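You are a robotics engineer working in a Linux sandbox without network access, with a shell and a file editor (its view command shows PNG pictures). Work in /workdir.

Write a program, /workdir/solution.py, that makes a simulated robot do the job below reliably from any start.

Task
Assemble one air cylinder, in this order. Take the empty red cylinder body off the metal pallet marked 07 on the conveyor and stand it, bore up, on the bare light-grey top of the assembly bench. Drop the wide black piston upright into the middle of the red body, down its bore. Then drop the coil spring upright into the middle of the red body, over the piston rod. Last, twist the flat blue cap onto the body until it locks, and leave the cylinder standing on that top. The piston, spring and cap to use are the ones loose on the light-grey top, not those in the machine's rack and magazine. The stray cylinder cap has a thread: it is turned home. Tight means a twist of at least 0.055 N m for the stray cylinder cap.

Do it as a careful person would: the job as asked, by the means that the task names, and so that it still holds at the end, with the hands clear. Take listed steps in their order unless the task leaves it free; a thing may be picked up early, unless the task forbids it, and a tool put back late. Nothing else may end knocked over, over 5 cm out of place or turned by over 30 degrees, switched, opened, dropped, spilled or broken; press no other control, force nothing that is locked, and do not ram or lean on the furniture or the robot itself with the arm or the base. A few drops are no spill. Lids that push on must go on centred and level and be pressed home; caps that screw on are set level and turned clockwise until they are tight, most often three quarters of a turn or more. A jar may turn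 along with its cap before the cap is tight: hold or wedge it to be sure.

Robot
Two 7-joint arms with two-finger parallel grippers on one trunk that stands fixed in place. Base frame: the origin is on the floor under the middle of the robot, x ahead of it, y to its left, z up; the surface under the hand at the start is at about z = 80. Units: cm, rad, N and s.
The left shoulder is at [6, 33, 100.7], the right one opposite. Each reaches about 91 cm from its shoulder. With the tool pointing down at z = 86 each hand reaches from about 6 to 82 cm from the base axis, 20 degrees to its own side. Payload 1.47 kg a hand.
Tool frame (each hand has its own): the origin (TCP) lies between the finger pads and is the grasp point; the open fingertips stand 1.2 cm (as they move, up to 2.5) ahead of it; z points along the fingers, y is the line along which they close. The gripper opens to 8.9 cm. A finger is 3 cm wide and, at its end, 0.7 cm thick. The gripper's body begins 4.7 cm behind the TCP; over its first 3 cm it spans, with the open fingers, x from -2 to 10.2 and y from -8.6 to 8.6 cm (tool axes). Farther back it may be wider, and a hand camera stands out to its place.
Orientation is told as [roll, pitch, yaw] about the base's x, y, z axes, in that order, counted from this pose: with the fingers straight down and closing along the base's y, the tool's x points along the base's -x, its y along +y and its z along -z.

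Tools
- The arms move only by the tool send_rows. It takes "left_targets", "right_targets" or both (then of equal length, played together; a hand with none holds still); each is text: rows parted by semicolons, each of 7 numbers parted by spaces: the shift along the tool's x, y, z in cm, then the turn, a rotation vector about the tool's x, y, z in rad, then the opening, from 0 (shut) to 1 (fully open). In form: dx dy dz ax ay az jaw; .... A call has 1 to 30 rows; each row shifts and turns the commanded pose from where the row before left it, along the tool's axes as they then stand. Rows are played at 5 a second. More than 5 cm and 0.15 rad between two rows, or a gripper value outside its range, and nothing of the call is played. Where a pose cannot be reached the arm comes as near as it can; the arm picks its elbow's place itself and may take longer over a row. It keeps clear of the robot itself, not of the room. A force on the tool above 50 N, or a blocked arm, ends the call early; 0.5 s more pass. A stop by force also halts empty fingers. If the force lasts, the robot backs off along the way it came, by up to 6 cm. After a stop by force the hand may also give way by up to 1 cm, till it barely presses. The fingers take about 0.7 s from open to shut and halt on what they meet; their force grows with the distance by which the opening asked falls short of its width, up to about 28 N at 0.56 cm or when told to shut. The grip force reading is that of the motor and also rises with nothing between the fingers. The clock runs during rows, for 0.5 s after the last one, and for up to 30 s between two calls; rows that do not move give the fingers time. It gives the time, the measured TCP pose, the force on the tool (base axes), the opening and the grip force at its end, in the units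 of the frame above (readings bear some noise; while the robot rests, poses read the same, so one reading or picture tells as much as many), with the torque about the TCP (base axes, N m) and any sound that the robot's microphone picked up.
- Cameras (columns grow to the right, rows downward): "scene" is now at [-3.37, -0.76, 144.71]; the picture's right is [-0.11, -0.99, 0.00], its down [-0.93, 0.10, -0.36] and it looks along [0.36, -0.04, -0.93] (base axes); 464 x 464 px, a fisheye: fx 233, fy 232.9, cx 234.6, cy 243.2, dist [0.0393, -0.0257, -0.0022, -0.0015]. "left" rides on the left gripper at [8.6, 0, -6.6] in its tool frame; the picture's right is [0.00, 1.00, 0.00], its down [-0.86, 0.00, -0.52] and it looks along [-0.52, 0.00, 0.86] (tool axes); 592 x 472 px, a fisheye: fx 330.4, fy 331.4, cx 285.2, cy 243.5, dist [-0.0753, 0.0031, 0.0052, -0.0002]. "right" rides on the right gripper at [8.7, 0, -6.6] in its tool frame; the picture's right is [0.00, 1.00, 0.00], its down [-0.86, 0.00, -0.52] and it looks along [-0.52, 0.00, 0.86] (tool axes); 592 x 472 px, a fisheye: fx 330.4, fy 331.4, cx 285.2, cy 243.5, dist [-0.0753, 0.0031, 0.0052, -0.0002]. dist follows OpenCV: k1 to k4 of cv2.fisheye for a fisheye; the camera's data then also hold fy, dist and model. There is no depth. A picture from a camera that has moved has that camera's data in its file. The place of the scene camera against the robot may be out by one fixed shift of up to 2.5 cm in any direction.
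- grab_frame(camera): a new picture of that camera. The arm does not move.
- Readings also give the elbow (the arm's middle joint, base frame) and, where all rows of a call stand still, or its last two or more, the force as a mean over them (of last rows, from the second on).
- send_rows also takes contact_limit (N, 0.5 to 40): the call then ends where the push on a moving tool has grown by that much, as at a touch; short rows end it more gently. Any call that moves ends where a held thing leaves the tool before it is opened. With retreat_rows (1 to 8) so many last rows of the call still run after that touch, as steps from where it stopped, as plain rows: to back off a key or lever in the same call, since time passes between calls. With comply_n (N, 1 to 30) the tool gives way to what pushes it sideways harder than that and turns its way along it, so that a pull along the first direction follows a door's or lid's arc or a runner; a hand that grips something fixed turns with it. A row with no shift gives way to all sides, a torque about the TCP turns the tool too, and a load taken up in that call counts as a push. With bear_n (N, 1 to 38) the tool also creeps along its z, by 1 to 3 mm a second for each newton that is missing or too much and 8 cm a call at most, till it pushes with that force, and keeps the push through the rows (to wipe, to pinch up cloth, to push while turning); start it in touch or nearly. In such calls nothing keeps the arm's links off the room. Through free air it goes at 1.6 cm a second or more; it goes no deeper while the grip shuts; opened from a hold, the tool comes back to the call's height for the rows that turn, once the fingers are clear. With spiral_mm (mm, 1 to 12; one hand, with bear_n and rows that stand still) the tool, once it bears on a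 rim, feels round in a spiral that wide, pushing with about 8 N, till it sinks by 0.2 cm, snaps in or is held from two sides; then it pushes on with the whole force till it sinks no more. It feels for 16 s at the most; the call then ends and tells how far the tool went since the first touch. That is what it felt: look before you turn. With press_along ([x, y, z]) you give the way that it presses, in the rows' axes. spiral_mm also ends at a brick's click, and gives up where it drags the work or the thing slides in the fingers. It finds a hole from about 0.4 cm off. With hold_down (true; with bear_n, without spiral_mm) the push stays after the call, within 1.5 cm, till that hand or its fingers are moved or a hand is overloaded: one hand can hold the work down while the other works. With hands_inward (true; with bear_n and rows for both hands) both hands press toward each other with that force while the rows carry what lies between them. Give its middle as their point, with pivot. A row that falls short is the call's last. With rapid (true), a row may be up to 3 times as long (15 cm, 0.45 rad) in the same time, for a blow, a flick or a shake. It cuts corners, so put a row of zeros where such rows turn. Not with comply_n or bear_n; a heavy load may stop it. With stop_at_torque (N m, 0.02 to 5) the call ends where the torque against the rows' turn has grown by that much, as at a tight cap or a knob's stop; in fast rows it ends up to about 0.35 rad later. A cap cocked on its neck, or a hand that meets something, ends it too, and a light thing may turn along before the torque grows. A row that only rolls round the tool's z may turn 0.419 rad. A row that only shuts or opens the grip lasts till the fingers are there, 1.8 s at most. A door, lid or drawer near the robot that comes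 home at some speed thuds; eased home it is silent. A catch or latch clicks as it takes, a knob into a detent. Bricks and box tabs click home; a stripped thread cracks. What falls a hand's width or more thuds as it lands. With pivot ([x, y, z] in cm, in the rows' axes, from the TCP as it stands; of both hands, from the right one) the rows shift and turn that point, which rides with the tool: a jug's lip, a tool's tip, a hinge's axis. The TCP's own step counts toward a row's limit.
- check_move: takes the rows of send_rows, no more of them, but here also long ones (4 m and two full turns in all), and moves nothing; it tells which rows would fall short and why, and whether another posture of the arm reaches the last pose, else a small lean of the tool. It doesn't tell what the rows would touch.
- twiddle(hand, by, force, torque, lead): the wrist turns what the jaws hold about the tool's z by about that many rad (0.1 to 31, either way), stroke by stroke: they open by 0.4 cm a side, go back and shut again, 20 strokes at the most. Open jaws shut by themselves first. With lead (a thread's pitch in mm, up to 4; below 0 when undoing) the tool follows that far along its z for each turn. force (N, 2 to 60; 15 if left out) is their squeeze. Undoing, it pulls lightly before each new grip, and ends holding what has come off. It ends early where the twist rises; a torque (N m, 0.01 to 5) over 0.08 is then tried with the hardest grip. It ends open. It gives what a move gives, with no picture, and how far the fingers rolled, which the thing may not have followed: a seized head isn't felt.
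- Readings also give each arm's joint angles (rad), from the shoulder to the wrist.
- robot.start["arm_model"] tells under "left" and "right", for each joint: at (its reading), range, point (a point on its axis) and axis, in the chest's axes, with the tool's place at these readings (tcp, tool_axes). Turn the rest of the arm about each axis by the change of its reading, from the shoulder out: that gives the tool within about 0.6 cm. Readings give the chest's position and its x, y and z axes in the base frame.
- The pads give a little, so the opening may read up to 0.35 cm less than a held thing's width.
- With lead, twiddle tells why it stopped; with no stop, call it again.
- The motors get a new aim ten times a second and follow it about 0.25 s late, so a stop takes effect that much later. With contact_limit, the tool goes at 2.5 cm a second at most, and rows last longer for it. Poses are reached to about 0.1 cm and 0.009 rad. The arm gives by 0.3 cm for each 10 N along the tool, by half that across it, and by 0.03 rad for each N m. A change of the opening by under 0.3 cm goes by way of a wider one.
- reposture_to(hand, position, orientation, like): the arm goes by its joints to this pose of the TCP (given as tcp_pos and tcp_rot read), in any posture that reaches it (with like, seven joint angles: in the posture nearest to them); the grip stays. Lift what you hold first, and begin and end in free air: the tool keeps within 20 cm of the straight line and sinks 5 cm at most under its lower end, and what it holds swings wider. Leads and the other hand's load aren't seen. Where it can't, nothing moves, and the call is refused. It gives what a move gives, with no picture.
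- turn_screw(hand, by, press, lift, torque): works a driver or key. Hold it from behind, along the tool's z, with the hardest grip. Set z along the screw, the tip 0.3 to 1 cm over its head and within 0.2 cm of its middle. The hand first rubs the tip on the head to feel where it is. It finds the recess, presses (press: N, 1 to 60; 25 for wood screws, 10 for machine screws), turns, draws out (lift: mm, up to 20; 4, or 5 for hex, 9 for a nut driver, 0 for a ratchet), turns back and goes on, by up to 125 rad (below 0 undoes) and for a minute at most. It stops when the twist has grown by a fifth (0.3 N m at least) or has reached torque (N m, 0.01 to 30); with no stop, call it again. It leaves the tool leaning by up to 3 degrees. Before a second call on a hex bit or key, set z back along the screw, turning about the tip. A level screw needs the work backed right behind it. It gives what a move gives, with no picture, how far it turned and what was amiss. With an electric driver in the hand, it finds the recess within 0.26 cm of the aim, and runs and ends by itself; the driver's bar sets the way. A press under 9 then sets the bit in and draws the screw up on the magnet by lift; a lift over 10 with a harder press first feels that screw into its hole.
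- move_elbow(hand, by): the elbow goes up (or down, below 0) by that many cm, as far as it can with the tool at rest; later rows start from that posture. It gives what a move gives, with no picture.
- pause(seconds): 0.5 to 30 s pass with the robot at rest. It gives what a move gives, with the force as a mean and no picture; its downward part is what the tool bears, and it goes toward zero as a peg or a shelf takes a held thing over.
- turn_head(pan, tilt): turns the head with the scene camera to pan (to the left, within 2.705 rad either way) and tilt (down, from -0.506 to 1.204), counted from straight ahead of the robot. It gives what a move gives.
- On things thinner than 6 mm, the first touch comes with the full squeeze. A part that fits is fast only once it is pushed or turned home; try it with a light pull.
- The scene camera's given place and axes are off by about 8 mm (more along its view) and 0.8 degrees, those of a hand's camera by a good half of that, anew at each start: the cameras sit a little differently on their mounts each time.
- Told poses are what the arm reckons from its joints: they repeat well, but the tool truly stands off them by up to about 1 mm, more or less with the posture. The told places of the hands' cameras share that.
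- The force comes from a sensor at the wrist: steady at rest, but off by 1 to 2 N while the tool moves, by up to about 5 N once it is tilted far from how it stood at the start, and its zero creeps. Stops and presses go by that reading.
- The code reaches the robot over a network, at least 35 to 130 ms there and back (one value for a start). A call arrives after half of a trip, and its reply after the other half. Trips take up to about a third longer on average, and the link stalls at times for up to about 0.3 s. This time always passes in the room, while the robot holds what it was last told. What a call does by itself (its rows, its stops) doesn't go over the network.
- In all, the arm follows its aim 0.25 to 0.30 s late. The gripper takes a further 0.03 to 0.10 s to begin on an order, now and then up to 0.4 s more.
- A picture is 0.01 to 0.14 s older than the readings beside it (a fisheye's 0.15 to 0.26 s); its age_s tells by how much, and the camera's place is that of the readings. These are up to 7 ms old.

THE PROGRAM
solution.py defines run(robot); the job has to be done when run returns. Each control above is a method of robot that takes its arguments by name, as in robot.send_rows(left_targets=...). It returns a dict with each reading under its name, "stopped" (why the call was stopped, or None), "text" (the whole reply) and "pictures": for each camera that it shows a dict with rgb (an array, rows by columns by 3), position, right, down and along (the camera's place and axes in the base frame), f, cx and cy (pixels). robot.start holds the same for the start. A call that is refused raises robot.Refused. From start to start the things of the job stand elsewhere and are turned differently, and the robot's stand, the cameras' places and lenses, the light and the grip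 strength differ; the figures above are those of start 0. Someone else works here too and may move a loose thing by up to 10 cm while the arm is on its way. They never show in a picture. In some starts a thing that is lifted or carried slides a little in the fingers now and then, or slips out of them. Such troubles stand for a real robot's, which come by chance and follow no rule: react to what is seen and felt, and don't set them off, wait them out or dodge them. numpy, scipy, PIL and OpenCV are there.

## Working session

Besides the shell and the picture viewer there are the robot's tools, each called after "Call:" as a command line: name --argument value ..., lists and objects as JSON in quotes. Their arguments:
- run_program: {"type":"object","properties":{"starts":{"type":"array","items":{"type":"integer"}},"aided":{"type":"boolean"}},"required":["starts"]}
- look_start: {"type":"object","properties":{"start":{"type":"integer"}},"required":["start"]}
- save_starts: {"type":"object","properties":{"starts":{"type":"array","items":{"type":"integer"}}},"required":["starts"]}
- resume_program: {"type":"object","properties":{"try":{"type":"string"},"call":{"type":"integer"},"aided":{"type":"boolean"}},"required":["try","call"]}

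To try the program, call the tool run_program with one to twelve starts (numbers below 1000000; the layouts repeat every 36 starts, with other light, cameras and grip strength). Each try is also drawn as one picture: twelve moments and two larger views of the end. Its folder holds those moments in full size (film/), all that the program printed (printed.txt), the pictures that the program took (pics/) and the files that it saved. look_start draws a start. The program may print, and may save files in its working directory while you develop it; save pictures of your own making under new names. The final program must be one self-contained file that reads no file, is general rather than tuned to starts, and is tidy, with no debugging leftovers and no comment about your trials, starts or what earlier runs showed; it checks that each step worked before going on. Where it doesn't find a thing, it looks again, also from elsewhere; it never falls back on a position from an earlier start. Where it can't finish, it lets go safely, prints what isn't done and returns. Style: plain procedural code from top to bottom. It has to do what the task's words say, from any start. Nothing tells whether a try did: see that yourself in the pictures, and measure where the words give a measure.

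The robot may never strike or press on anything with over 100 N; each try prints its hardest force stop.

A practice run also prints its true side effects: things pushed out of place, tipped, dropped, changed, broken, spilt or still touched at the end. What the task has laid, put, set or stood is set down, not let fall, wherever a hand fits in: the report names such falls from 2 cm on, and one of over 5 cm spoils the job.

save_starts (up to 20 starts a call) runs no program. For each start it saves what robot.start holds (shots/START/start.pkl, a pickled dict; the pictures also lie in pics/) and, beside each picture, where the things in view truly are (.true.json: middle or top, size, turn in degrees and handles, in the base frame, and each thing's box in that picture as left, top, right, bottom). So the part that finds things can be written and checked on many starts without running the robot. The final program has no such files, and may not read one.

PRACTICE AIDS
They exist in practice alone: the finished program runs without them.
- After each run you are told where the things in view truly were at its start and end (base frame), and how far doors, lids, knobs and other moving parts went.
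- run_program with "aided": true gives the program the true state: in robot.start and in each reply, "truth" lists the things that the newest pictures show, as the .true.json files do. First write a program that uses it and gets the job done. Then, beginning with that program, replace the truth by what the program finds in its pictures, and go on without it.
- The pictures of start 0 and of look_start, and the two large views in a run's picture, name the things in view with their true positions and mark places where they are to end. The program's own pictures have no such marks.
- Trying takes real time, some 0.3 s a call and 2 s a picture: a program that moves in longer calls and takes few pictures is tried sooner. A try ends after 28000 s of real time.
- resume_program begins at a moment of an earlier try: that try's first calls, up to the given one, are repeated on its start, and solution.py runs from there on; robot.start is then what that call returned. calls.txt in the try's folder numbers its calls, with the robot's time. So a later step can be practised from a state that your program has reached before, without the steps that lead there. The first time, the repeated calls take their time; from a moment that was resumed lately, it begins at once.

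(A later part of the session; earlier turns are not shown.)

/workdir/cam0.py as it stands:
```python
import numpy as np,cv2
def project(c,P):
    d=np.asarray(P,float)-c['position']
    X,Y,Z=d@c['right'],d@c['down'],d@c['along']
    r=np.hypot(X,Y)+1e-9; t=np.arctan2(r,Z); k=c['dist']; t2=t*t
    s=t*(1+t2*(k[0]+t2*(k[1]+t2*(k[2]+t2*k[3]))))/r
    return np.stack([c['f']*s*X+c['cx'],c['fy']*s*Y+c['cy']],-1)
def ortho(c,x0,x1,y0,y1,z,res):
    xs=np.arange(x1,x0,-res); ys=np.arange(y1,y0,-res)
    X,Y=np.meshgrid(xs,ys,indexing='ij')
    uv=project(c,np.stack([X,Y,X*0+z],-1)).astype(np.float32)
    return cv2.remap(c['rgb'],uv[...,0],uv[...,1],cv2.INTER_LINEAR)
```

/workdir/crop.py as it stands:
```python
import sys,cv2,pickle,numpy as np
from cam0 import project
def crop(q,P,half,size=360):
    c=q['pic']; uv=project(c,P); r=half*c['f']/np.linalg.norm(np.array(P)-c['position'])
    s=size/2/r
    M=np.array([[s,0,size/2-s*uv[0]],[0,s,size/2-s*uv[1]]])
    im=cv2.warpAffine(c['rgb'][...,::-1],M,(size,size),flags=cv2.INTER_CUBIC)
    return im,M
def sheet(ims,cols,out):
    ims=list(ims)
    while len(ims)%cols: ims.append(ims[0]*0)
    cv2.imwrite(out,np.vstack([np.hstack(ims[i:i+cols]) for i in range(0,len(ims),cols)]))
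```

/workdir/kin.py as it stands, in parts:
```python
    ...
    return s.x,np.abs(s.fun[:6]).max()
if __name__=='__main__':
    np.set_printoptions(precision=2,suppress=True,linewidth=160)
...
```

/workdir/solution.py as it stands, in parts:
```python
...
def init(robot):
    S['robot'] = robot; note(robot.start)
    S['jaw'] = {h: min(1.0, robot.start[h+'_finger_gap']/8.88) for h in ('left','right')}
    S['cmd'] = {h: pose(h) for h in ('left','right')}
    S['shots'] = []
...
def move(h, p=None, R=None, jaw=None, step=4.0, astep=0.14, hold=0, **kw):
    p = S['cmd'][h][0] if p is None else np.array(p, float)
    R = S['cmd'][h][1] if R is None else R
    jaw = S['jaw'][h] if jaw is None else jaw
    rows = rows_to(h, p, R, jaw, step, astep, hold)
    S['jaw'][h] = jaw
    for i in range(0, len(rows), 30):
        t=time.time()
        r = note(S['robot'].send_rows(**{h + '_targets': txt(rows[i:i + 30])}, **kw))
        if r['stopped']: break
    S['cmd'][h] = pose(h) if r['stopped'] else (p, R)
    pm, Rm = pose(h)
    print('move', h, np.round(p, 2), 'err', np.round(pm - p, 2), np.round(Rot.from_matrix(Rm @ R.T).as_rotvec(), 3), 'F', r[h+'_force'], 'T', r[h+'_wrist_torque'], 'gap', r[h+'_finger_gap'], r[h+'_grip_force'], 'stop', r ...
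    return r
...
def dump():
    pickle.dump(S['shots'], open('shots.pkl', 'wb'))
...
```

View /workdir/v/a.png

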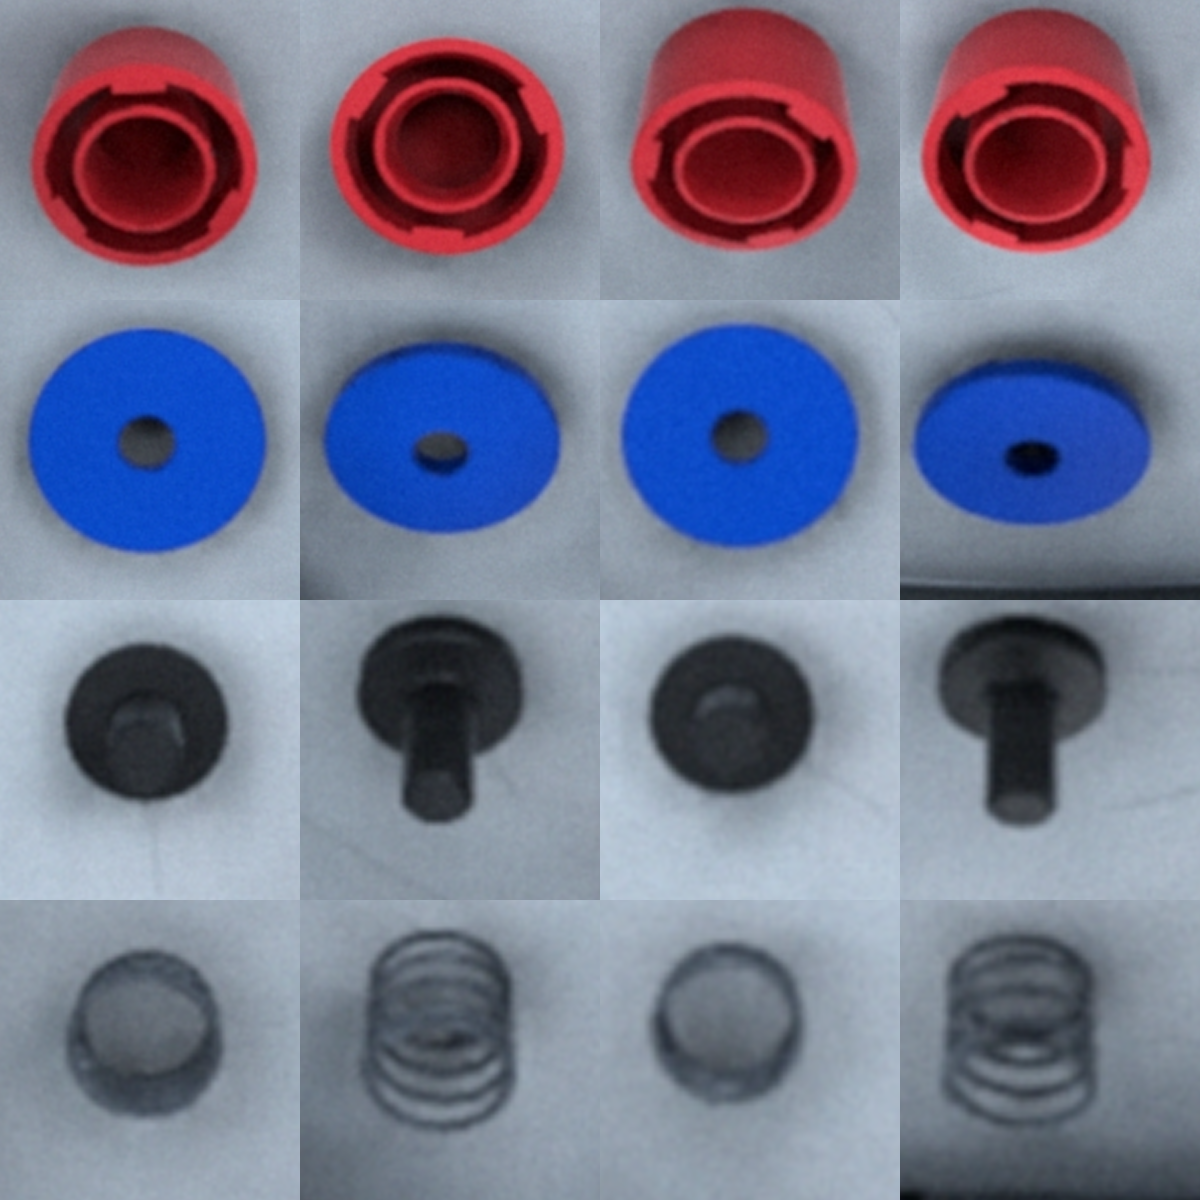

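```bash
cd /workdir; cat > fit0.py <<'E'
import pickle,numpy as np,cv2
from scipy.spatial.transform import Rotation as Rot
from scipy.optimize import least_squares
from scipy.ndimage import map_coordinates, gaussian_filter1d
from cam0 import project
from crop import *
np.set_printoptions(precision=3,suppress=True,linewidth=160)
def corrected(pic,d):
    A=np.stack([pic['right'],pic['down'],pic['along']],1)
    u,_,vt=np.linalg.svd(A); A=u@vt
    B=A@Rot.from_rotvec(d[3:]).as_matrix()
    return dict(pic,position=pic['position']+A@d[:3],right=B[:,0],down=B[:,1],along=B[:,2])
def feat(rgb,kind):
    f=rgb.astype(np.float32)
    if kind=='red': return f[...,0]-f[...,1:].mean(-1)
    if kind=='blue': return f[...,2]-f[...,:2].mean(-1)
    return -f.mean(-1)
AN=np.linspace(0,2*np.pi,72,endpoint=False)
def outline(cam,cyls,p,R):
    """returns (index,cos,sin,t) samples"""
    out=[];hulls=[]
    for k,(r,z0,z1,pol) in enumerate(cyls):
        U=np.r_[np.c_[np.cos(AN),np.sin(AN),0*AN],np.c_[np.cos(AN),np.sin(AN),0*AN+1]]
        P=np.c_[U[:,:2]*r,z0+U[:,2]*(z1-z0)]
        uv=project(cam,p+P@R.T)
        idx=cv2.convexHull(uv.astype(np.float32),returnPoints=False)[:,0]; idx=np.r_[idx,idx[0]]
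        s=np.r_[0,np.cumsum(np.linalg.norm(np.diff(uv[idx],axis=0),axis=1))]
        t=np.linspace(0,s[-1],max(16,int(s[-1]/3)),endpoint=False)
        ip=lambda V,t:np.stack([np.interp(t%s[-1],s,V[idx,j]) for j in range(V.shape[1])],1)
        q=ip(uv,t); tg=ip(uv,t+1.5)-ip(uv,t-1.5); n=np.c_[tg[:,1],-tg[:,0]]; n/=np.linalg.norm(n,axis=1)[:,None]
        out.append((np.full(len(t),k),ip(U,t),q,n)); hulls.append(uv[idx].astype(np.float32))
    K,U,Q,N=[np.concatenate(a) for a in zip(*out)]
    keep=np.ones(len(K),bool)
    for k,hl in enumerate(hulls):
        if cyls[k][2]>cyls[k][1]:
            for i in np.flatnonzero(K!=k):
                if cyls[K[i]][2]>cyls[K[i]][1] and cv2.pointPolygonTest(hl,tuple(map(float,Q[i])),True)>-1.5: keep[i]=False
    return K[keep],U[keep],Q[keep],N[keep]
def edges(F,Q,N,pol,reach):
    s=np.arange(-reach-2,reach+2.01,.25)
    T=np.c_[-N[:,1],N[:,0]]
    prof=0
    for o in(-1,0,1):
        X=Q[:,None]+s[None,:,None]*N[:,None]+o*T[:,None]
        prof=prof+map_coordinates(F,[X[...,1],X[...,0]],order=1,mode='nearest')/3
    g=-gaussian_filter1d(prof,3,axis=1,order=1,mode='nearest')*4*pol[:,None]
    j=np.argmax(g[:,8:-8],1)+8; i=np.arange(len(j))
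    a,b,c=g[i,j-1],g[i,j],g[i,j+1]
    ok=(b>=a)&(b>=c)
    return s[j]+.125*np.clip((a-c)/np.minimum(a-2*b+c,-1e-6),-1,1),b*ok
def shapes(x):
    return dict(body=[(x[0],0,x[1],1),(x[2],x[3],x[3],1),(x[4],x[3],x[3],-1),(x[5],x[1],x[1],-1)],
      cap=[(x[6],x[7],x[8],1),(x[9],x[8],x[8],-1)],
      piston=[(x[10],0,x[11],1),(x[12],x[11],x[13],1)])
KIND=dict(body='red',cap='blue',piston='dark')
if __name__=='__main__':
    sh=[q for q in pickle.load(open('runs/005_start21/shots.pkl','rb')) if q['tag'] in KIND]
    x=np.r_[2,2.5,1.25,2.35,1.08,1.65, 2,.5,.8,.5, 1,.3,.38,2.1, 40,8.6,48.5,-2.3,44.3,2.7, np.zeros(6),80]
    PI=dict(body=14,cap=16,piston=18)
    for reach in (12,8,4,2,2,1.5):
        obs=[]
        for q in sh:
            n=q['tag']; cam=corrected(q['pic'],x[20:26]); cy=shapes(x)[n]
            K,U,Q,N=outline(cam,cy if reach<5 or n=='piston' else cy[:1],np.r_[x[PI[n]:PI[n]+2],x[26]],np.eye(3))
            d,g=edges(feat(q['pic']['rgb'],KIND[n]),Q,N,np.array([c[3] for c in cy])[K],reach)
            ok=g>4
            obs.append((q,K[ok],U[ok],N[ok],(Q*N).sum(1)[ok]+d[ok]))
        def res(y):
            o=[]
            for q,K,U,N,t in obs:
                n=q['tag']; C=np.array(shapes(y)[n])[K]
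                P=np.c_[U[:,:2]*C[:,:1],C[:,1]+U[:,2]*(C[:,2]-C[:,1])]+np.r_[y[PI[n]:PI[n]+2],y[26]]
                o.append((project(corrected(q['pic'],y[20:26]),P)*N).sum(1)-t)
            return o
        x0=x.copy(); w=np.r_[np.full(14,300 if reach>5 else .1),np.zeros(12),1000]
        s=least_squares(lambda y:np.r_[np.concatenate(res(y)),w*(y-x0)],x,loss='soft_l1' if reach<5 else 'linear',f_scale=.3); x=s.x
        print(reach,x[:14],x[14:20],x[20:]); print('   ',np.array([np.median(abs(r)) for r in res(x)]))
    ims=[]
    for q in sh:
        n=q['tag']; cam=corrected(q['pic'],x[20:26]); p=np.r_[x[PI[n]:PI[n]+2],x[26]]
        im,M=crop(dict(pic=cam),p+[0,0,1],2.8 if n!='piston' else 1.8,300)
        K,U,Q,N=outline(cam,shapes(x)[n],p,np.eye(3))
        for u in Q@M[:,:2].T+M[:,2]: cv2.circle(im,tuple(int(v*16) for v in u),12,(0,255,255),-1,cv2.LINE_AA,4)
        ims.append(im)
    sheet(ims,5,'v/a.png'); np.save('x21.npy',x)
E
python3 fit0.py
```

```text
12 [1.974 2.492 1.25  2.35  1.08  1.65  1.979 0.506 0.796 0.5   0.977 0.301 0.369 2.094] [39.869  8.551 48.343 -2.39  44.159  2.642] [ 0.128  0.182  0.008  0.005  0.007 -0.003 80.   ]
    [0.174 0.545 0.326 1.103 0.394 0.154 0.326 0.564 0.44  0.38  1.041 1.559 0.821]
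8 [1.971 2.489 1.25  2.35  1.08  1.65  1.977 0.506 0.794 0.5   0.972 0.303 0.367 2.092] [39.865  8.554 48.335 -2.384 44.154  2.646] [ 0.129  0.183  0.039  0.006  0.008 -0.003 80.   ]
    [0.17  0.562 0.386 0.847 0.213 0.128 0.335 0.457 0.481 0.288 0.648 0.92  0.477]
4 [1.984 2.405 1.245 2.354 1.04  1.7   1.968 0.413 0.774 0.456 0.951 0.402 0.369 2.002] [39.861  8.551 48.349 -2.385 44.152  2.633] [ 0.187  0.017  0.087 -0.005  0.003 -0.004 80.   ]
    [0.188 0.164 0.185 0.167 0.316 0.108 0.369 0.172 0.432 0.202 0.128 0.593 0.142]
2 [1.984 2.409 1.245 2.358 1.043 1.708 1.968 0.408 0.775 0.456 0.951 0.404 0.369 2.002] [39.861  8.551 48.35  -2.385 44.153  2.633] [ 0.188  0.014  0.088 -0.005  0.002 -0.004 80.   ]
    [0.179 0.143 0.154 0.165 0.234 0.107 0.352 0.173 0.427 0.194 0.118 0.633 0.143]
2 [1.984 2.409 1.245 2.359 1.043 1.708 1.968 0.408 0.775 0.456 0.951 0.403 0.369 2.002] [39.861  8.551 48.35  -2.385 44.153  2.633] [ 0.188  0.014  0.088 -0.005  0.003 -0.004 80.   ]
    [0.179 0.143 0.155 0.164 0.234 0.106 0.351 0.172 0.425 0.192 0.119 0.638 0.141]
1.5 [1.983 2.41  1.245 2.36  1.045 1.708 1.968 0.408 0.774 0.456 0.951 0.403 0.369 2.002] [39.861  8.551 48.35  -2.384 44.153  2.633] [ 0.186  0.014  0.088 -0.005  0.003 -0.004 80.   ]
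    [0.184 0.14  0.15  0.169 0.224 0.107 0.352 0.169 0.388 0.195 0.117 0.637 0.147]
```

View /workdir/v/a.png

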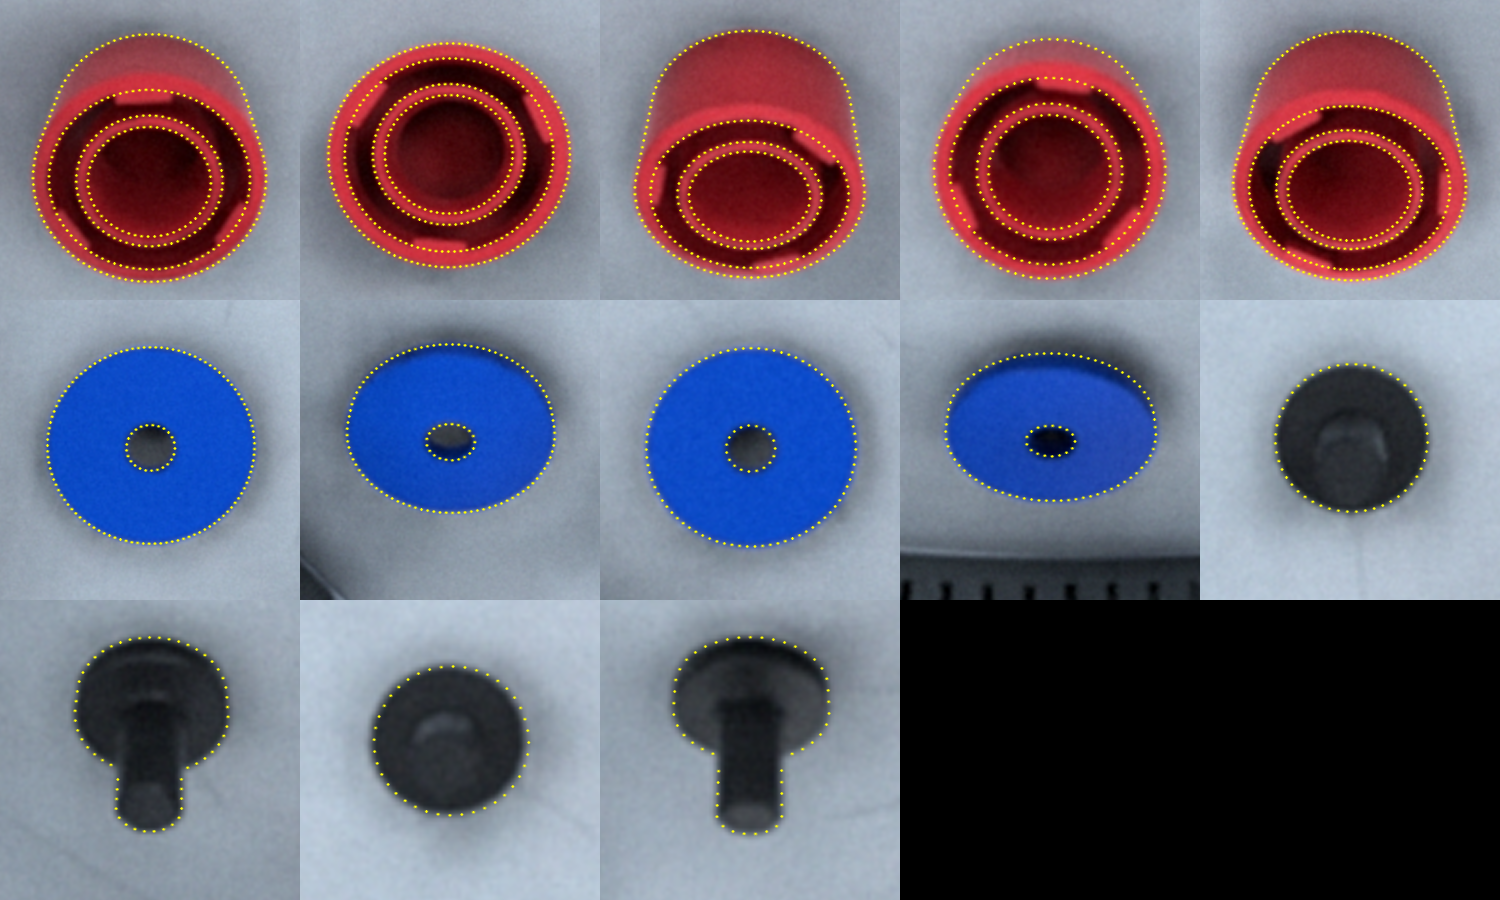

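```bash
cd /workdir; python3 - <<'E'
import re
s=open('fit0.py').read()
s=s.replace("f=rgb.astype(np.float32)","f=(rgb.astype(np.float32)/255)**G*255").replace("def feat(","import sys\nG=float(sys.argv[1]) if len(sys.argv)>1 else 2.2\ndef feat(").replace("ok=g>4","ok=g>1.5")
s=s.replace("    ims=[]\n    for q in sh:\n        n=q['tag']; cam","    print([round(float(np.median(r)),2) for r in res(x)])\n    ims=[]\n    for q in sh:\n        n=q['tag']; cam")
open('fit0.py','w').write(s)
E
python3 fit0.py 2.2 | tail -3; python3 fit0.py 1.6 | tail -3
python3 - <<'E'
import pickle,numpy as np
sh=pickle.load(open('/workdir/runs/005_start21/shots.pkl','rb'))
from cam0 import project
q=sh[14];u=project(q['pic'],[48.4,-2.35,80.8]).astype(int);print(q['tag']);print(q['pic']['rgb'][u[1],u[0]-62:u[0]-46].T)
q=sh[18];u=project(q['pic'],[44.2,2.65,80.3]).astype(int);print(q['tag']);print(q['pic']['rgb'][u[1],u[0]-36:u[0]-20].T)
E
```

```text
1.5 [1.988 2.46  1.224 2.416 1.069 1.728 1.985 0.828 0.837 0.492 0.967 0.45  0.391 2.034] [39.86   8.549 48.351 -2.392 44.154  2.638] [ 0.179  0.051  0.061 -0.004  0.003 -0.004 80.   ]
    [0.2   0.161 0.178 0.147 0.223 0.205 0.316 0.203 0.47  0.223 0.151 0.613 0.181]
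[0.05, 0.11, -0.07, 0.03, -0.17, 0.05, 0.06, -0.09, -0.19, -0.14, 0.01, -0.01, 0.15]
1.5 [1.987 2.437 1.233 2.396 1.061 1.719 1.98  0.786 0.807 0.475 0.96  0.428 0.381 2.018] [39.861  8.551 48.35  -2.39  44.154  2.636] [ 0.183  0.036  0.075 -0.005  0.003 -0.004 80.   ]
    [0.181 0.146 0.166 0.139 0.214 0.124 0.248 0.173 0.496 0.203 0.151 0.608 0.184]
[0.06, 0.09, -0.06, 0.05, -0.15, 0.04, 0.06, -0.02, -0.13, -0.11, -0.0, 0.06, 0.08]
cap
[[109 107 106 101  81  51  26  18   9   7  10  13  13   9   9  12]
 [121 118 117 114  99  81  69  71  70  71  73  76  78  72  71  75]
 [133 130 134 142 151 163 175 190 195 197 197 200 203 198 196 198]]
piston
[[162 158 154 148 149 148 141 107  65  39  34  36  36  35  35  38]
 [176 172 168 159 159 158 152 116  70  42  38  39  39  39  37  40]
 [190 186 183 174 172 169 162 125  79  50  44  45  44  44  44  47]]
```

```bash
cd /workdir; python3 fit0.py 2.2 >/dev/null; cat > helix.py <<'E'
import sys; sys.argv=sys.argv[:1]
from fit0 import *
from scipy.optimize import minimize
x=np.load('x21.npy')
sh=[q for q in pickle.load(open('runs/005_start21/shots.pkl','rb')) if q['tag']=='spring']
cams=[corrected(q['pic'],x[20:26]) for q in sh]
Fs=[]
for c in cams:
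    g=c['rgb'].astype(np.float32).mean(-1); Fs.append((cv2.GaussianBlur(g,(0,0),2.0)-cv2.GaussianBlur(g,(0,0),.6)))
def hx(y):
    t=np.linspace(0,1,400); a=y[2]+2*np.pi*y[3]*t
    return np.c_[y[0]+y[4]*np.cos(a),y[1]+y[4]*np.sin(a),80+y[5]+(y[6]-y[5])*t]
def sc(y):
    s=0
    for c,F in zip(cams,Fs):
        uv=project(c,hx(y)); s+=map_coordinates(F,[uv[:,1],uv[:,0]],order=1).mean()
    return -s
R=[]
for N in (3.5,4,4.5,5,-3.5,-4,-4.5,-5):
    for ph in np.arange(0,6.28,1.05):
        y0=np.array([49.87,-8.68,ph,N,.7,.05,1.35])
        s=minimize(sc,y0,method='Nelder-Mead',options=dict(initial_simplex=np.vstack([y0,y0+np.diag([.05,.05,.4,.1,.03,.05,.05])]),maxfev=700)); R.append((s.fun,s.x))
R.sort(key=lambda a:a[0])
for f,y in R[:5]+[r for r in R if r[1][3]*R[0][1][3]<0][:1]: print(round(f,2),y)
y=R[0][1]; ims=[]
for k in (0,1):
  for c in cams:
    im,M=crop(dict(pic=c),[y[0],y[1],80.7],1.3,340)
    if k:
        for u in project(c,hx(y)[::3])@M[:,:2].T+M[:,2]: cv2.circle(im,tuple(int(v*16) for v in u),16,(0,255,255),-1,cv2.LINE_AA,4)
    ims.append(im)
sheet(ims,4,'v/a.png')
E
python3 helix.py
```

```text
-37.46 [49.842 -8.704  2.583  4.033  0.672 -0.058  1.507]
-37.43 [49.843 -8.703  2.661  3.997  0.672 -0.053  1.496]
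-37.4 [49.844 -8.702  2.939  3.969  0.672 -0.043  1.505]
-37.38 [49.841 -8.703  2.534  3.941  0.672 -0.064  1.471]
-37.36 [49.842 -8.701  3.289  3.918  0.673 -0.023  1.508]
-33.07 [49.837 -8.682  5.637 -3.51   0.678 -0.054  1.184]
```

View /workdir/v/a.png

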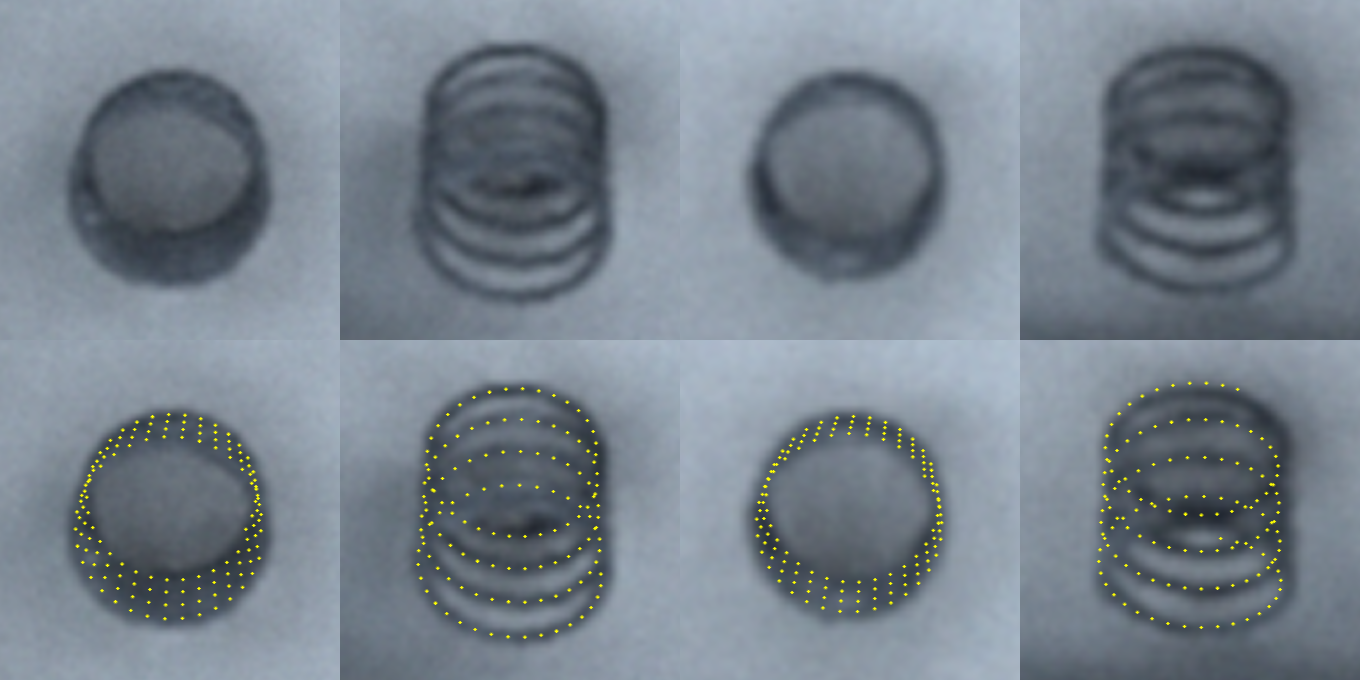

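```bash
cd /workdir; cat > core.py <<'E'
import numpy as np
import cv2
from scipy.ndimage import gaussian_filter1d, map_coordinates
from scipy.optimize import least_squares
from scipy.spatial.transform import Rotation

UP = np.array([0.0, 0.0, 1.0])
DOWNWARD = np.diag([-1.0, 1.0, -1.0])
FULL_GAP = 8.88
SIDE = {"left": 1, "right": -1}
SOLIDS = {
    "body": [(2.0, 0.0, 2.48)],
    "piston": [(0.99, 0.0, 0.45), (0.4, 0.45, 2.06)],
    "spring": [(0.75, 0.0, 1.4)],
    "cap": [(2.0, 0.43, 0.8)],
}
RINGS = {
    "body": [(1.23, 2.44, 1), (1.07, 2.44, -1), (1.72, 2.48, -1)],
    "cap": [(0.49, 0.8, -1)],
}
state = {}


def turn(axis, angle):
    return Rotation.from_rotvec(np.asarray(axis, float) * angle).as_matrix()


def facing(yaw, lean=0.0):
    """Tool axes with the fingers down, leaning toward the camera's side by lean."""
    return turn(UP, yaw) @ DOWNWARD @ turn([0, 1, 0], lean)


def tip_reach(gap):
    return np.sqrt(5.5 ** 2 - (gap / 2 - 0.9) ** 2) - 2.97


def reading(hand, name):
    return state["reply"][hand + "_" + name]


def tool(hand):
    axes = Rotation.from_euler("xyz", reading(hand, "tcp_rot")).as_matrix() @ DOWNWARD
    return np.array(reading(hand, "tcp_pos"), float), axes


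def play(hand, rows, **options):
    for first in range(0, len(rows), 30):
        text = "; ".join(" ".join("%.5f" % v for v in row) for row in rows[first:first + 30])
        state["reply"] = state["robot"].send_rows(**{hand + "_targets": text}, **options)
        if state["reply"]["stopped"]:
            return state["reply"]["stopped"]
    return None


def move(hand, place=None, axes=None, gap=None, step=4.0, rest=0, **options):
    start, begin = tool(hand)
    shift = np.zeros(3) if place is None else place - start
    spin = np.zeros(3) if axes is None else Rotation.from_matrix(begin.T @ axes).as_rotvec()
    if gap is not None:
        state["jaw"][hand] = gap / FULL_GAP
    jaw = state["jaw"][hand]
    count = int(max(1, np.ceil(np.linalg.norm(shift) / step), np.ceil(np.linalg.norm(spin) / 0.14)))
    rows = [[*((begin @ turn(spin, i / count)).T @ shift / count), *(spin / count), jaw] for i in range(count)]
    return play(hand, rows + [[0] * 6 + [jaw]] * rest, **options)


def shift(hand, by, **options):
    return move(hand, tool(hand)[0] + by, **options)


def set_posture(hand, place, axes, like):
    angles = Rotation.from_matrix(axes @ DOWNWARD).as_euler("xyz")
    state["reply"] = state["robot"].reposture_to(
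        hand=hand, position=[float(v) for v in place], orientation=[float(v) for v in angles], like=like)


def settle(hand, point, target, axes, tolerance=0.03, tries=8):
    """Bring a point that rides with the tool onto the target."""
    for i in range(tries):
        place, now = tool(hand)
        miss = target - (place + now @ point)
        if np.hypot(*miss[:2]) < tolerance and abs(miss[2]) < 2 * tolerance:
            break
        if i == 0:
            move(hand, target - axes @ point, axes)
        else:
            shift(hand, miss * 0.8)
    return i, miss


def mounted(picture, error):
    told = np.stack([picture["right"], picture["down"], picture["along"]], 1)
    u, _, vt = np.linalg.svd(told)
    return dict(picture, origin=picture["position"] + u @ vt @ error[:3], axes=u @ vt @ turn(error[3:], 1))


def project(view, points):
    local = (np.asarray(points) - view["origin"]) @ view["axes"]
    radius = np.hypot(local[..., 0], local[..., 1]) + 1e-9
    angle = np.arctan2(radius, local[..., 2])
    scale = angle * np.polyval([*view["dist"][::-1], 1.0], angle ** 2) / radius
    return local[..., :2] * scale[..., None] * [view["f"], view["fy"]] + [view["cx"], view["cy"]]


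def look(hand):
    reply = state["robot"].grab_frame(camera=hand)
    view = mounted(reply["pictures"][hand], state["mount"].get(hand, np.zeros(6)))
    view["tool"], view["gap"] = tool(hand), reading(hand, "finger_gap")
    view["free"] = unhidden(view)
    return view


def unhidden(view):
    """Mask of the pixels that show neither the gripper nor the lens's rim."""
    rows, columns = view["rgb"].shape[:2]
    mask = np.zeros((rows, columns), np.uint8)
    cv2.circle(mask, (int(view["cx"]), int(view["cy"])), int(view["f"] * 0.97), 1, -1)
    place, axes = view["tool"]
    half, tip = view["gap"] / 2, tip_reach(view["gap"])
    boxes = [(1.55, half - 0.05, half + 0.8, tip + 0.05, -4), (1.5, half, half + 1.4, tip - 1.1, -4),
             (1.8, half, half + 2.0, tip - 3.4, -4.7), (1.8, half, half + 5.0, tip - 4.4, -4.7), (2.6, 0, 5.5, -4.2, -5)]
    for side in (-1, 1):
        for x, y0, y1, z0, z1 in boxes:
            corners = np.array([[a, side * b, c] for a in (-x, x) for b in (y0, y1) for c in (z0, z1)])
            hull = cv2.convexHull(project(view, place + corners @ axes.T).round().astype(np.int32))
            cv2.fillConvexPoly(mask, hull, 0)
    return cv2.erode(mask, np.ones((5, 5), np.uint8)) > 0


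def likeness(view, name):
    """Picture that is high where a part's colour is."""
    rgb = view["rgb"].astype(np.float32)
    if name == "body":
        return rgb[..., 0] - rgb[..., 1:].mean(-1)
    if name == "cap":
        return rgb[..., 2] - rgb[..., :2].mean(-1)
    return -rgb.mean(-1)


def outline(view, name, foot, axes, rings):
    """Points of a part's visible edges: in its own axes, in the picture, with normals that point off the part."""
    angles = np.linspace(0, 2 * np.pi, 72, endpoint=False)
    pieces = [(r, z0, z1, 1) for r, z0, z1 in SOLIDS[name]]
    if rings:
        pieces += [(r, z, z, sign) for r, z, sign in RINGS.get(name, [])]
    loops = []
    for r, z0, z1, sign in pieces:
        own = np.vstack([np.c_[r * np.cos(angles), r * np.sin(angles), np.full(72, z)] for z in (z0, z1)])
        pixels = project(view, foot + own @ axes.T)
        order = cv2.convexHull(pixels.astype(np.float32), returnPoints=False)[:, 0]
        order = np.r_[order, order[0]]
        way = np.r_[0, np.cumsum(np.linalg.norm(np.diff(pixels[order], axis=0), axis=1))]
        at = np.linspace(0, way[-1], max(20, int(way[-1] / 3)), endpoint=False)
        table = np.c_[own, pixels][order]
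        here, ahead, behind = (np.stack([np.interp((at + d) % way[-1], way, column) for column in table.T], 1)
                               for d in (0, 1.5, -1.5))
        normal = sign * (ahead - behind)[:, [4, 3]] * [1, -1]
        loops.append(np.c_[here, normal / np.linalg.norm(normal, axis=1)[:, None]])
    solids = [loop[:, 3:5].astype(np.float32) for loop in loops[:len(SOLIDS[name])]]
    for i in range(len(solids)):
        for other in solids[:i] + solids[i + 1:]:
            loops[i] = loops[i][[cv2.pointPolygonTest(other, (u, v), True) < -1.5 for u, v in loops[i][:, 3:5]]]
    points = np.vstack(loops)
    seen = map_coordinates(view["free"].astype(np.uint8), points[:, [4, 3]].T, order=0) > 0
    return points[seen, :3], points[seen, 3:5], points[seen, 5:]


def edges(view, name, foot, axes, reach, rings):
    """Measured edges near the expected ones: own points, normals, place along the normal, number looked for."""
    own, pixels, normal = outline(view, name, foot, axes, rings)
    picture = likeness(view, name)
    steps = np.arange(-reach - 2, reach + 2.01, 0.25)
    profile = 0
    for aside in (-1, 0, 1):
        spots = pixels[:, None] + steps[:, None] * normal[:, None] + aside * (normal[:, ::-1] * [-1, 1])[:, None]
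        profile = profile + map_coordinates(picture, [spots[..., 1], spots[..., 0]], order=1, mode="nearest") / 3
    fall = -4 * gaussian_filter1d(profile, 3, axis=1, order=1, mode="nearest")
    peak = (fall[:, 8:-8] >= fall[:, 7:-9]) & (fall[:, 8:-8] >= fall[:, 9:-7])
    strength = fall[:, 8:-8] * peak
    if name == "spring":
        strength = (strength > 0.45 * strength.max(1, keepdims=True, initial=0)) * np.arange(1, peak.shape[1] + 1)
    best, each = np.argmax(strength, 1) + 8, np.arange(len(own))
    before, top, after = (fall[each, best + d] for d in (-1, 0, 1))
    offset = steps[best] + 0.125 * np.clip((before - after) / np.minimum(before - 2 * top + after, -1e-6), -1, 1)
    good = peak[each, best - 8] & (top > 2.5)
    return own[good], normal[good], ((pixels * normal).sum(1) + offset)[good], len(own)


def fit(view, name, pose_of, guess, reaches=(8, 4, 2), rings=True, stiffness=0.1):
    """Fit the numbers of pose_of to a part's edges. Returns them and the share of the outline that agrees."""
    numbers = np.r_[guess, 0.4]
    share = 0.0
    for reach in reaches:
        own, normal, found, sought = edges(view, name, *pose_of(numbers[:-1]), reach, rings and reach < 5)
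        if len(own) < 8:
            return numbers[:-1], 0.0

        def misses(x):
            foot, axes = pose_of(x[:-1])
            return (project(view, foot + own @ axes.T) * normal).sum(1) - found - x[-1]

        numbers = least_squares(lambda x: np.r_[misses(x), stiffness * (x[:-1] - guess), 3 * (x[-1] - 0.4)], numbers,
                                loss="cauchy", f_scale=max(0.4, reach / 5)).x
        share = (np.abs(misses(numbers)) < 0.9).sum() / sought
    view["bias"] = numbers[-1]
    return numbers[:-1], share


def fit_standing(view, name, foot, reaches=(8, 4, 2)):
    xy, share = fit(view, name, lambda x: (np.r_[x, foot[2]], np.eye(3)), foot[:2], reaches)
    return np.r_[xy, foot[2]], share


def calibrate(hand, views, name, foot):
    """Find how the hand's camera sits on its mount from several views of one standing part."""
    feet = [fit_standing(v, name, foot, (25, 12, 4, 2))[0] for v in views]
    seen = [edges(v, name, f, np.eye(3), 2, True) for v, f in zip(views, feet)]

    def misses(x):
        return [(project(mounted(v, x[:6]), own + np.r_[x[6:8], foot[2]]) * normal).sum(1) - found - x[8]
                for v, (own, normal, found, _) in zip(views, seen)]

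    x = np.r_[np.zeros(6), feet[0][:2], 0.4]
    for loss in ("linear", "cauchy"):
        x = least_squares(lambda x: np.r_[np.concatenate(misses(x)), x[:3], 60 * x[3:6]], x, loss=loss, f_scale=0.5).x
    state["mount"][hand] = x[:6]
    return x, [float(np.median(np.abs(m))) for m in misses(x)]
E
cat > dbg.py <<'E'

import pickle as _pk
np.set_printoptions(precision=3, suppress=True, linewidth=200)
_shots = []
_last = {}
def tr(tag, *names):
    out = []
    for t in _last.get('truth') or []:
        if any(n in t['name'] for n in names):
            out.append('%s %s yaw %s tilt %s %s' % (t['name'].split()[-1], t['centre'], t.get('yaw'), t.get('tilt'), {k: v for k, v in t.items() if k not in ('name', 'centre', 'yaw', 'tilt', 'foot_top_z', 'size', 'box')} or ''))
    print('   T', tag, ' | '.join(out))
def true_foot(n):
    for t in _last['truth']:
        if n in t['name']: return np.r_[t['centre'][:2], t['foot_top_z'][0]]
class Spy:
    def __init__(s, r): s.r = r; s.start = r.start; s.Refused = r.Refused; _last['truth'] = r.start.get('truth'); s.n = 0
    def __getattr__(s, k):
        def f(**kw):
            r = getattr(s.r, k)(**kw); s.n += 1
            if r.get('truth') is not None: _last['truth'] = r['truth']
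            if k == 'grab_frame':
                import sys
                fr = sys._getframe(2)
                _shots.append(dict(tag=fr.f_code.co_name, n=s.n, cam=kw['camera'], pic=dict(r['pictures'][kw['camera']]), r={a: b for a, b in state['reply'].items() if a != 'pictures'}, truth=r.get('truth'), mount=dict(state['mount']), bench=state.get('bench')))
                print('  #%d pic %d' % (s.n, len(_shots) - 1))
            else:
                h = kw.get('hand') or ('left' if 'left_targets' in kw else 'right' if 'right_targets' in kw else 'left')
                extra = r['text'].split('head pan')[-1].split('\n', 1)[1:]
                print('  #%d %.1f %s %s' % (s.n, r['time'], k[:4], h[0]), r[h + '_tcp_pos'], r[h + '_tcp_rot'], 'F', r[h + '_force'], 'T', r[h + '_wrist_torque'], 'g', r[h + '_finger_gap'], r[h + '_grip_force'], ' / '.join(extra).replace('\n', ' / ')[:260].replace('the force on the tool changed by as much as was asked; the commanded pose now lies on the row\'s line, as far along as the tool got', 'TOUCH'))
            return r
        return f
_run = run
def run(robot):
    try:
        _run(Spy(robot))
    finally:
        _pk.dump(_shots, open('shots.pkl', 'wb'))
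E
cat > t3.py <<'E'

def touch(hand, depth, limit=3.0, step=0.15):
    return shift(hand, -UP * depth, step=step, contact_limit=limit)

def held_fit(view, name, foot_own):
    place, axes = view['tool']
    def pose_of(x):
        return place + axes @ x[:3], axes @ turn([0, 1, 0], x[3]) @ DOWNWARD
    x, share = fit(view, name, pose_of, np.r_[foot_own, 0], (8, 4, 2))
    print('held', name, 'd', x[:3] - foot_own, 'tilt', round(x[3], 3), 'share', round(share, 2), 'bias', round(view['bias'], 2))
    return x

def pick(h, name, c, R, wide, grip, tipz):
    z = state['bench']
    move(h, np.r_[c[:2], z + 7] - 3 * R[:, 0], R, gap=wide + 3, rest=1)
    v = look(h); c, sh = fit_standing(v, name, np.r_[true_foot(name)[:2], z]); print(name, c, sh, v['bias']); tr('pre', name)
    move(h, np.r_[c[:2], z + 5], R, gap=wide)
    move(h, np.r_[c[:2], z + tipz + tip_reach(grip)], R, contact_limit=4)
    print(settle(h, np.array([0, 0, tip_reach(grip)]), np.r_[c[:2], z + tipz], R, 0.04))
    move(h, gap=wide, rest=1)
    v = look(h); c, sh = fit_standing(v, name, c); print(name, c, sh, v['bias'])
    move(h, gap=0)
    p, A = tool(h); own = A.T @ (c - p); print('own', own); own[1] = 0
    v = look(h); held_fit(v, name, own)
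    shift(h, UP * 3.2, step=1, rest=1)
    v = look(h); held_fit(v, name, own); tr('lifted', name)
    return own

def above(h, name, own, b, R, height):
    move(h, b + UP * 3.0 - 4.5 * R[:, 0] - R @ own, R, rest=1)
    v = look(h); held_fit(v, name, own); b, sh = fit_standing(v, 'body', b); print('body', b, sh); tr('carried', name, 'body')
    print(settle(h, own, b + UP * height, R))
    v = look(h); held_fit(v, name, own);  tr('over', name, 'body')
    return b

def run(robot):
    state.update(robot=robot, reply=robot.start, jaw={'left': 1.0, 'right': 1.0}, mount={})
    h = 'left'
    set_posture('right', [30, -35, 115], facing(-1.57), [0, -.3, 0, 1.4, 0, 1.6, -1.5])
    set_posture(h, [40, 12, 104], facing(np.pi, -0.26), [0.5, 0, 0, 1.8, 0, 1.3, 0.5])
    move(h, rest=1); look(h)
    T = {n: true_foot(n) for n in SOLIDS}
    cand = [np.array([x, y, 80.]) for x in range(36, 45, 2) for y in range(-4, 13, 2)]
    spot = max(cand, key=lambda s: min(np.linalg.norm(s - T[n]) for n in ('piston', 'spring', 'cap')))
    move(h, spot + UP * 8, facing(1.6), gap=4.0); move(h, spot + UP * 3, facing(1.2)); touch(h, 1.2)
    z = state['bench'] = tool(h)[0][2] - tip_reach(4.0); print('bench', z)
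    shift(h, UP * 6, gap=FULL_GAP)
    c = np.r_[T['cap'][:2], z]; views = []
    for yaw, off, hz in ((2.0, 3, 8), (1.4, 9, 6), (0.7, 5, 12), (0.0, 0, 5.5)):
        R = facing(yaw); move(h, c + UP * hz - off * R[:, 0], R, rest=2); views.append(look(h))
    print(calibrate(h, views, 'cap', c))
    Rb = facing(np.pi, -0.26)
    move(h, np.array([45, 10, 100.]), facing(1.5)); move(h, np.array([48, 20, 108.]), Rb)
    b = T['body']
    move(h, b + [-2, 0, 8], Rb, gap=6.2, rest=1)
    v = look(h); x, sh = fit(v, 'body', lambda x: (x, np.eye(3)), b); print('body', x, sh, v['bias']); b = x
    tipb = np.array([0, 0, tip_reach(4)])
    move(h, b + UP * 1.0 - Rb @ tipb, Rb, contact_limit=5); print(settle(h, tipb, b + UP * 1.0, Rb, 0.05))
    move(h, gap=0); p, A = tool(h); own = A.T @ (b - p)
    look(h); shift(h, UP * 2.5, step=1); look(h); tr('lifted', 'body')
    move(h, np.array([50, 15, 103.]), Rb); move(h, spot + UP * 1.0 - Rb @ own, Rb, rest=1); look(h); tr('low', 'body')
    if reading(h, 'finger_gap') < 3: print('LOST'); return
    touch(h, 1.6); move(h, gap=6); shift(h, UP * 5, step=2)
    b = np.r_[spot[:2], z]; R = facing(0.8)
    move(h, b + UP * 8, facing(2.0))
    for name, wide, grip, tipz in (('piston', 2.6, 0.8, 1.3), ('spring', 2.8, 1.5, 0.7)):
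        own = pick(h, name, T[name], R, wide, grip, tipz)
        if reading(h, 'finger_gap') < 0.3: print('LOST'); return
        b = above(h, name, own, b, R, 2.62)
        if reading(h, 'finger_gap') < 0.3: print('LOST'); return
        touch(h, tipz + 0.4, 2.0, 0.1); print('foot at', (tool(h)[0] + tool(h)[1] @ own) - b)
        look(h); tr('in', name, 'body')
        shift(h, UP * 0.05); move(h, gap=grip + 1.0); shift(h, UP * 2, step=1)
        move(h, b + UP * 6 - 8.6 * R[:, 0], R, gap=6, rest=1); look(h); tr('done', name, 'body')
    own = pick(h, 'cap', T['cap'], R, 5.2, 4.0, 0.45)
    if reading(h, 'finger_gap') < 3: print('LOST'); return
    move(h, b + UP * 3.2 - 4.5 * R[:, 0] - R @ own, R); R = facing(2.6); move(h, b + UP * 3.2 - R @ own, R); R = facing(4.2); move(h, b + UP * 3.2 - R @ own, R)
    b = above(h, 'cap', own, b, R, 2.9)
    touch(h, 1.2, 3.0, 0.1); print('foot at', (tool(h)[0] + tool(h)[1] @ own) - b); look(h); tr('on', 'cap', 'body', 'spring', 'piston')
    for i in range(12):
        play(h, [[0, 0, 0, 0, 0, 0.1, 0]] * 4 + [[0] * 7] * 2, bear_n=8, stop_at_torque=0.12, pivot=[float(own[0]), 0, 0]); look(h); tr('turn', 'cap', 'body')
        if state['reply']['stopped']: break
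    move(h, gap=5.2); shift(h, UP * 5); look(h); tr('end', 'cap', 'body', 'spring', 'piston')
E
cat core.py t3.py dbg.py > solution.py
```

```text
(no output)
```

Call:
run_program --starts '[9]' --aided true

```text
start 9: the program ran to its end; ended at 52 s after 36 calls; force stops 2, the hardest at 61 N; side effects: body red tipped; picture: runs/006_start9/film.png
truly, at the start (base frame, cm): wide-bore cylinder body middle [64.8, 36.5, 98.1], turned -78.0 degrees; bench top top [36.5, -37.3, 80.0], turned -90.0 degrees; wide piston middle [37.9, -7.9, 81.0], turned -57.0 degrees; coil spring middle [31.5, -2.5, 80.7], turned 86.0 degrees; stray cylinder cap middle [48.5, -2.3, 80.4], turned -90.0 degrees
truly, at the end (base frame, cm): bench top top [36.5, -37.3, 80.0], turned -90.0 degrees; wide piston middle [37.9, -7.9, 81.0], turned -57.0 degrees; coil spring middle [31.5, -2.5, 80.7], turned 86.0 degrees; stray cylinder cap middle [48.5, -2.3, 80.4], turned -90.0 degrees; right plug front thumb screw middle [63.4, -18.8, 86.0], turned to 0.0 degrees (shut 0.0, open 270.0); gauge lever middle [60.6, -47.3, 94.0], turned to -0.0 degrees (shut 0.0, open 55.0); right signal plug middle [65.7, -18.8, 85.1], turned -90.0 degrees; right signal cable middle [69.1, -16.1, 86.2]; workpiece pallet middle [69.7, 39.6, 95.4], turned -89.0 degrees; right plug rear thumb screw middle [68.0, -18.8, 86.0], turned to 0.0 degrees (shut 0.0, open 270.0); gauge zero key middle [66.0, -51.7, 96.1], slid to -0.0 (shut 0.0, open 0.3)
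truly, parts that move: gauge lever turns from 0 (shut) to 55 (open) degrees: -0 at the start, -0 to -0 on the way, -0 at the end; spring shuttle slides from 0 (shut) to 76 (open) mm: 0 at the start, 0 to 0 on the way, 0 at the end; left plug front thumb screw turns from 0 (shut) to 270 (open) degrees: 0 at the start, 0 to 0 on the way, 0 at the end; left plug rear thumb screw turns from 0 (shut) to 270 (open) degrees: 0 at the start, 0 to 0 on the way, 0 at the end; right clamp knob turns from 0 (shut) to 90 (open) degrees: 0 at the start, 0 to 0 on the way, 0 at the end; right plug front thumb screw turns from 0 (shut) to 270 (open) degrees: 0 at the start, 0 to 0 on the way, 0 at the end; right plug rear thumb screw turns from 0 (shut) to 270 (open) degrees: 0 at the start, 0 to 0 on the way, 0 at the end; left clamp knob turns from 0 (shut) to 90 (open) degrees: 0 at the start, 0 to 0 on the way, 0 at the end
-0.05, -0.02] g 6.72 0.1 stops so far: 1, the hardest at 61 N / stopped in row 2 (left hand): the force on the tool passed its limit at 61 N (the readings are from after the stop); the commanded pose is now the measured one
  #23 38.6 send l [58.82, 37.48, 94.75] [-0.029, -0.112, -3.135] F [7.8, 11.2, 29.5] T [1.01, -0.6, -0.08] g 6.72 11.2 stops so far: 1, the hardest at 61 N
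  #24 39.4 send l [58.23, 37.04, 92.16] [-0.047, -0.103, -3.127] F [10.9, 11.0, 43.2] T [1.04, -0.97, -0.12] g 7.0 13.2 stops so far: 1, the hardest at 61 N
  #25 40.4 send l [58.3, 36.73, 92.49] [-0.064, -0.077, -3.133] F [-2.9, -3.6, 7.7] T [0.19, -0.16, 0.0] g 8.28 0.0 stops so far: 2, the hardest at 61 N / stopped in row 1 (left hand): the force on the tool passed its limit at 55 N (the readings are from after the stop); the commanded pose is now the measured one
  #26 41.4 send l [58.17, 37.26, 92.08] [-0.073, -0.07, -3.133] F [6.6, 4.6, 17.9] T [0.59, -0.09, -0.14] g 6.77 6.9 stops so far: 2, the hardest at 61 N
  #27 42.7 send l [57.96, 36.96, 92.03] [-0.077, -0.051, -3.124] F [12.6, 8.3, 26.5] T [0.73, 0.01, -0.13] g 6.89 10.1 stops so far: 2, the hardest at 61 N
  #28 43.5 send l [57.92, 36.9, 91.91] [-0.085, -0.04, -3.126] F [16.8, 11.4, 35.0] T [0.94, 0.12, -0.23] g 7.0 13.2 stops so far: 2, the hardest at 61 N
  #29 44.9 send l [57.75, 36.78, 92.04] [-0.089, -0.028, -3.124] F [-0.8, 0.9, 4.7] T [0.08, 0.04, 0.0] g 6.6 2.2 stops so far: 3, the hardest at 61 N / stopped in row 1 (left hand): the arm was blocked (hand on something outside); the commanded pose is now the measured one
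(7, array([-0.615, -0.373, -0.94 ]))
  #30 46.6 send l [57.85, 36.48, 92.21] [-0.061, -0.025, -3.136] F [-1.0, -2.7, 8.3] T [-0.73, 0.07, -0.4] g 4.91 15.4 stops so far: 3, the hardest at 61 N
  #31 pic 6
  #32 48.5 send l [57.72, 36.4, 93.91] [-0.068, -0.035, -3.133] F [3.5, -2.9, -4.6] T [-0.36, 0.11, -0.03] g 4.44 19.0 stops so far: 3, the hardest at 61 N
  #33 pic 7
   T lifted body [64.0, 36.1, 98.8] yaw -97.0 tilt 90 
  #34 49.8 send l [56.64, 33.13, 96.25] [-0.068, -0.058, -3.118] F [-0.1, -2.0, -0.1] T [0.22, 0.01, -0.02] g 0.0 22.8 stops so far: 3, the hardest at 61 N / stopped in row 3 (left hand): the held thing left the tool; the commanded pose is now the measured one
  #35 52.2 send l [41.81, 12.35, 85.33] [-0.005, -0.26, -3.131] F [0.1, 0.1, 0.0] T [-0.02, 0.02, 0.0] g 0.0 23.1 stops so far: 3, the hardest at 61 N
  #36 pic 8
   T low body [64.0, 36.1, 98.8] yaw -97.0 tilt 90 
LOST
```

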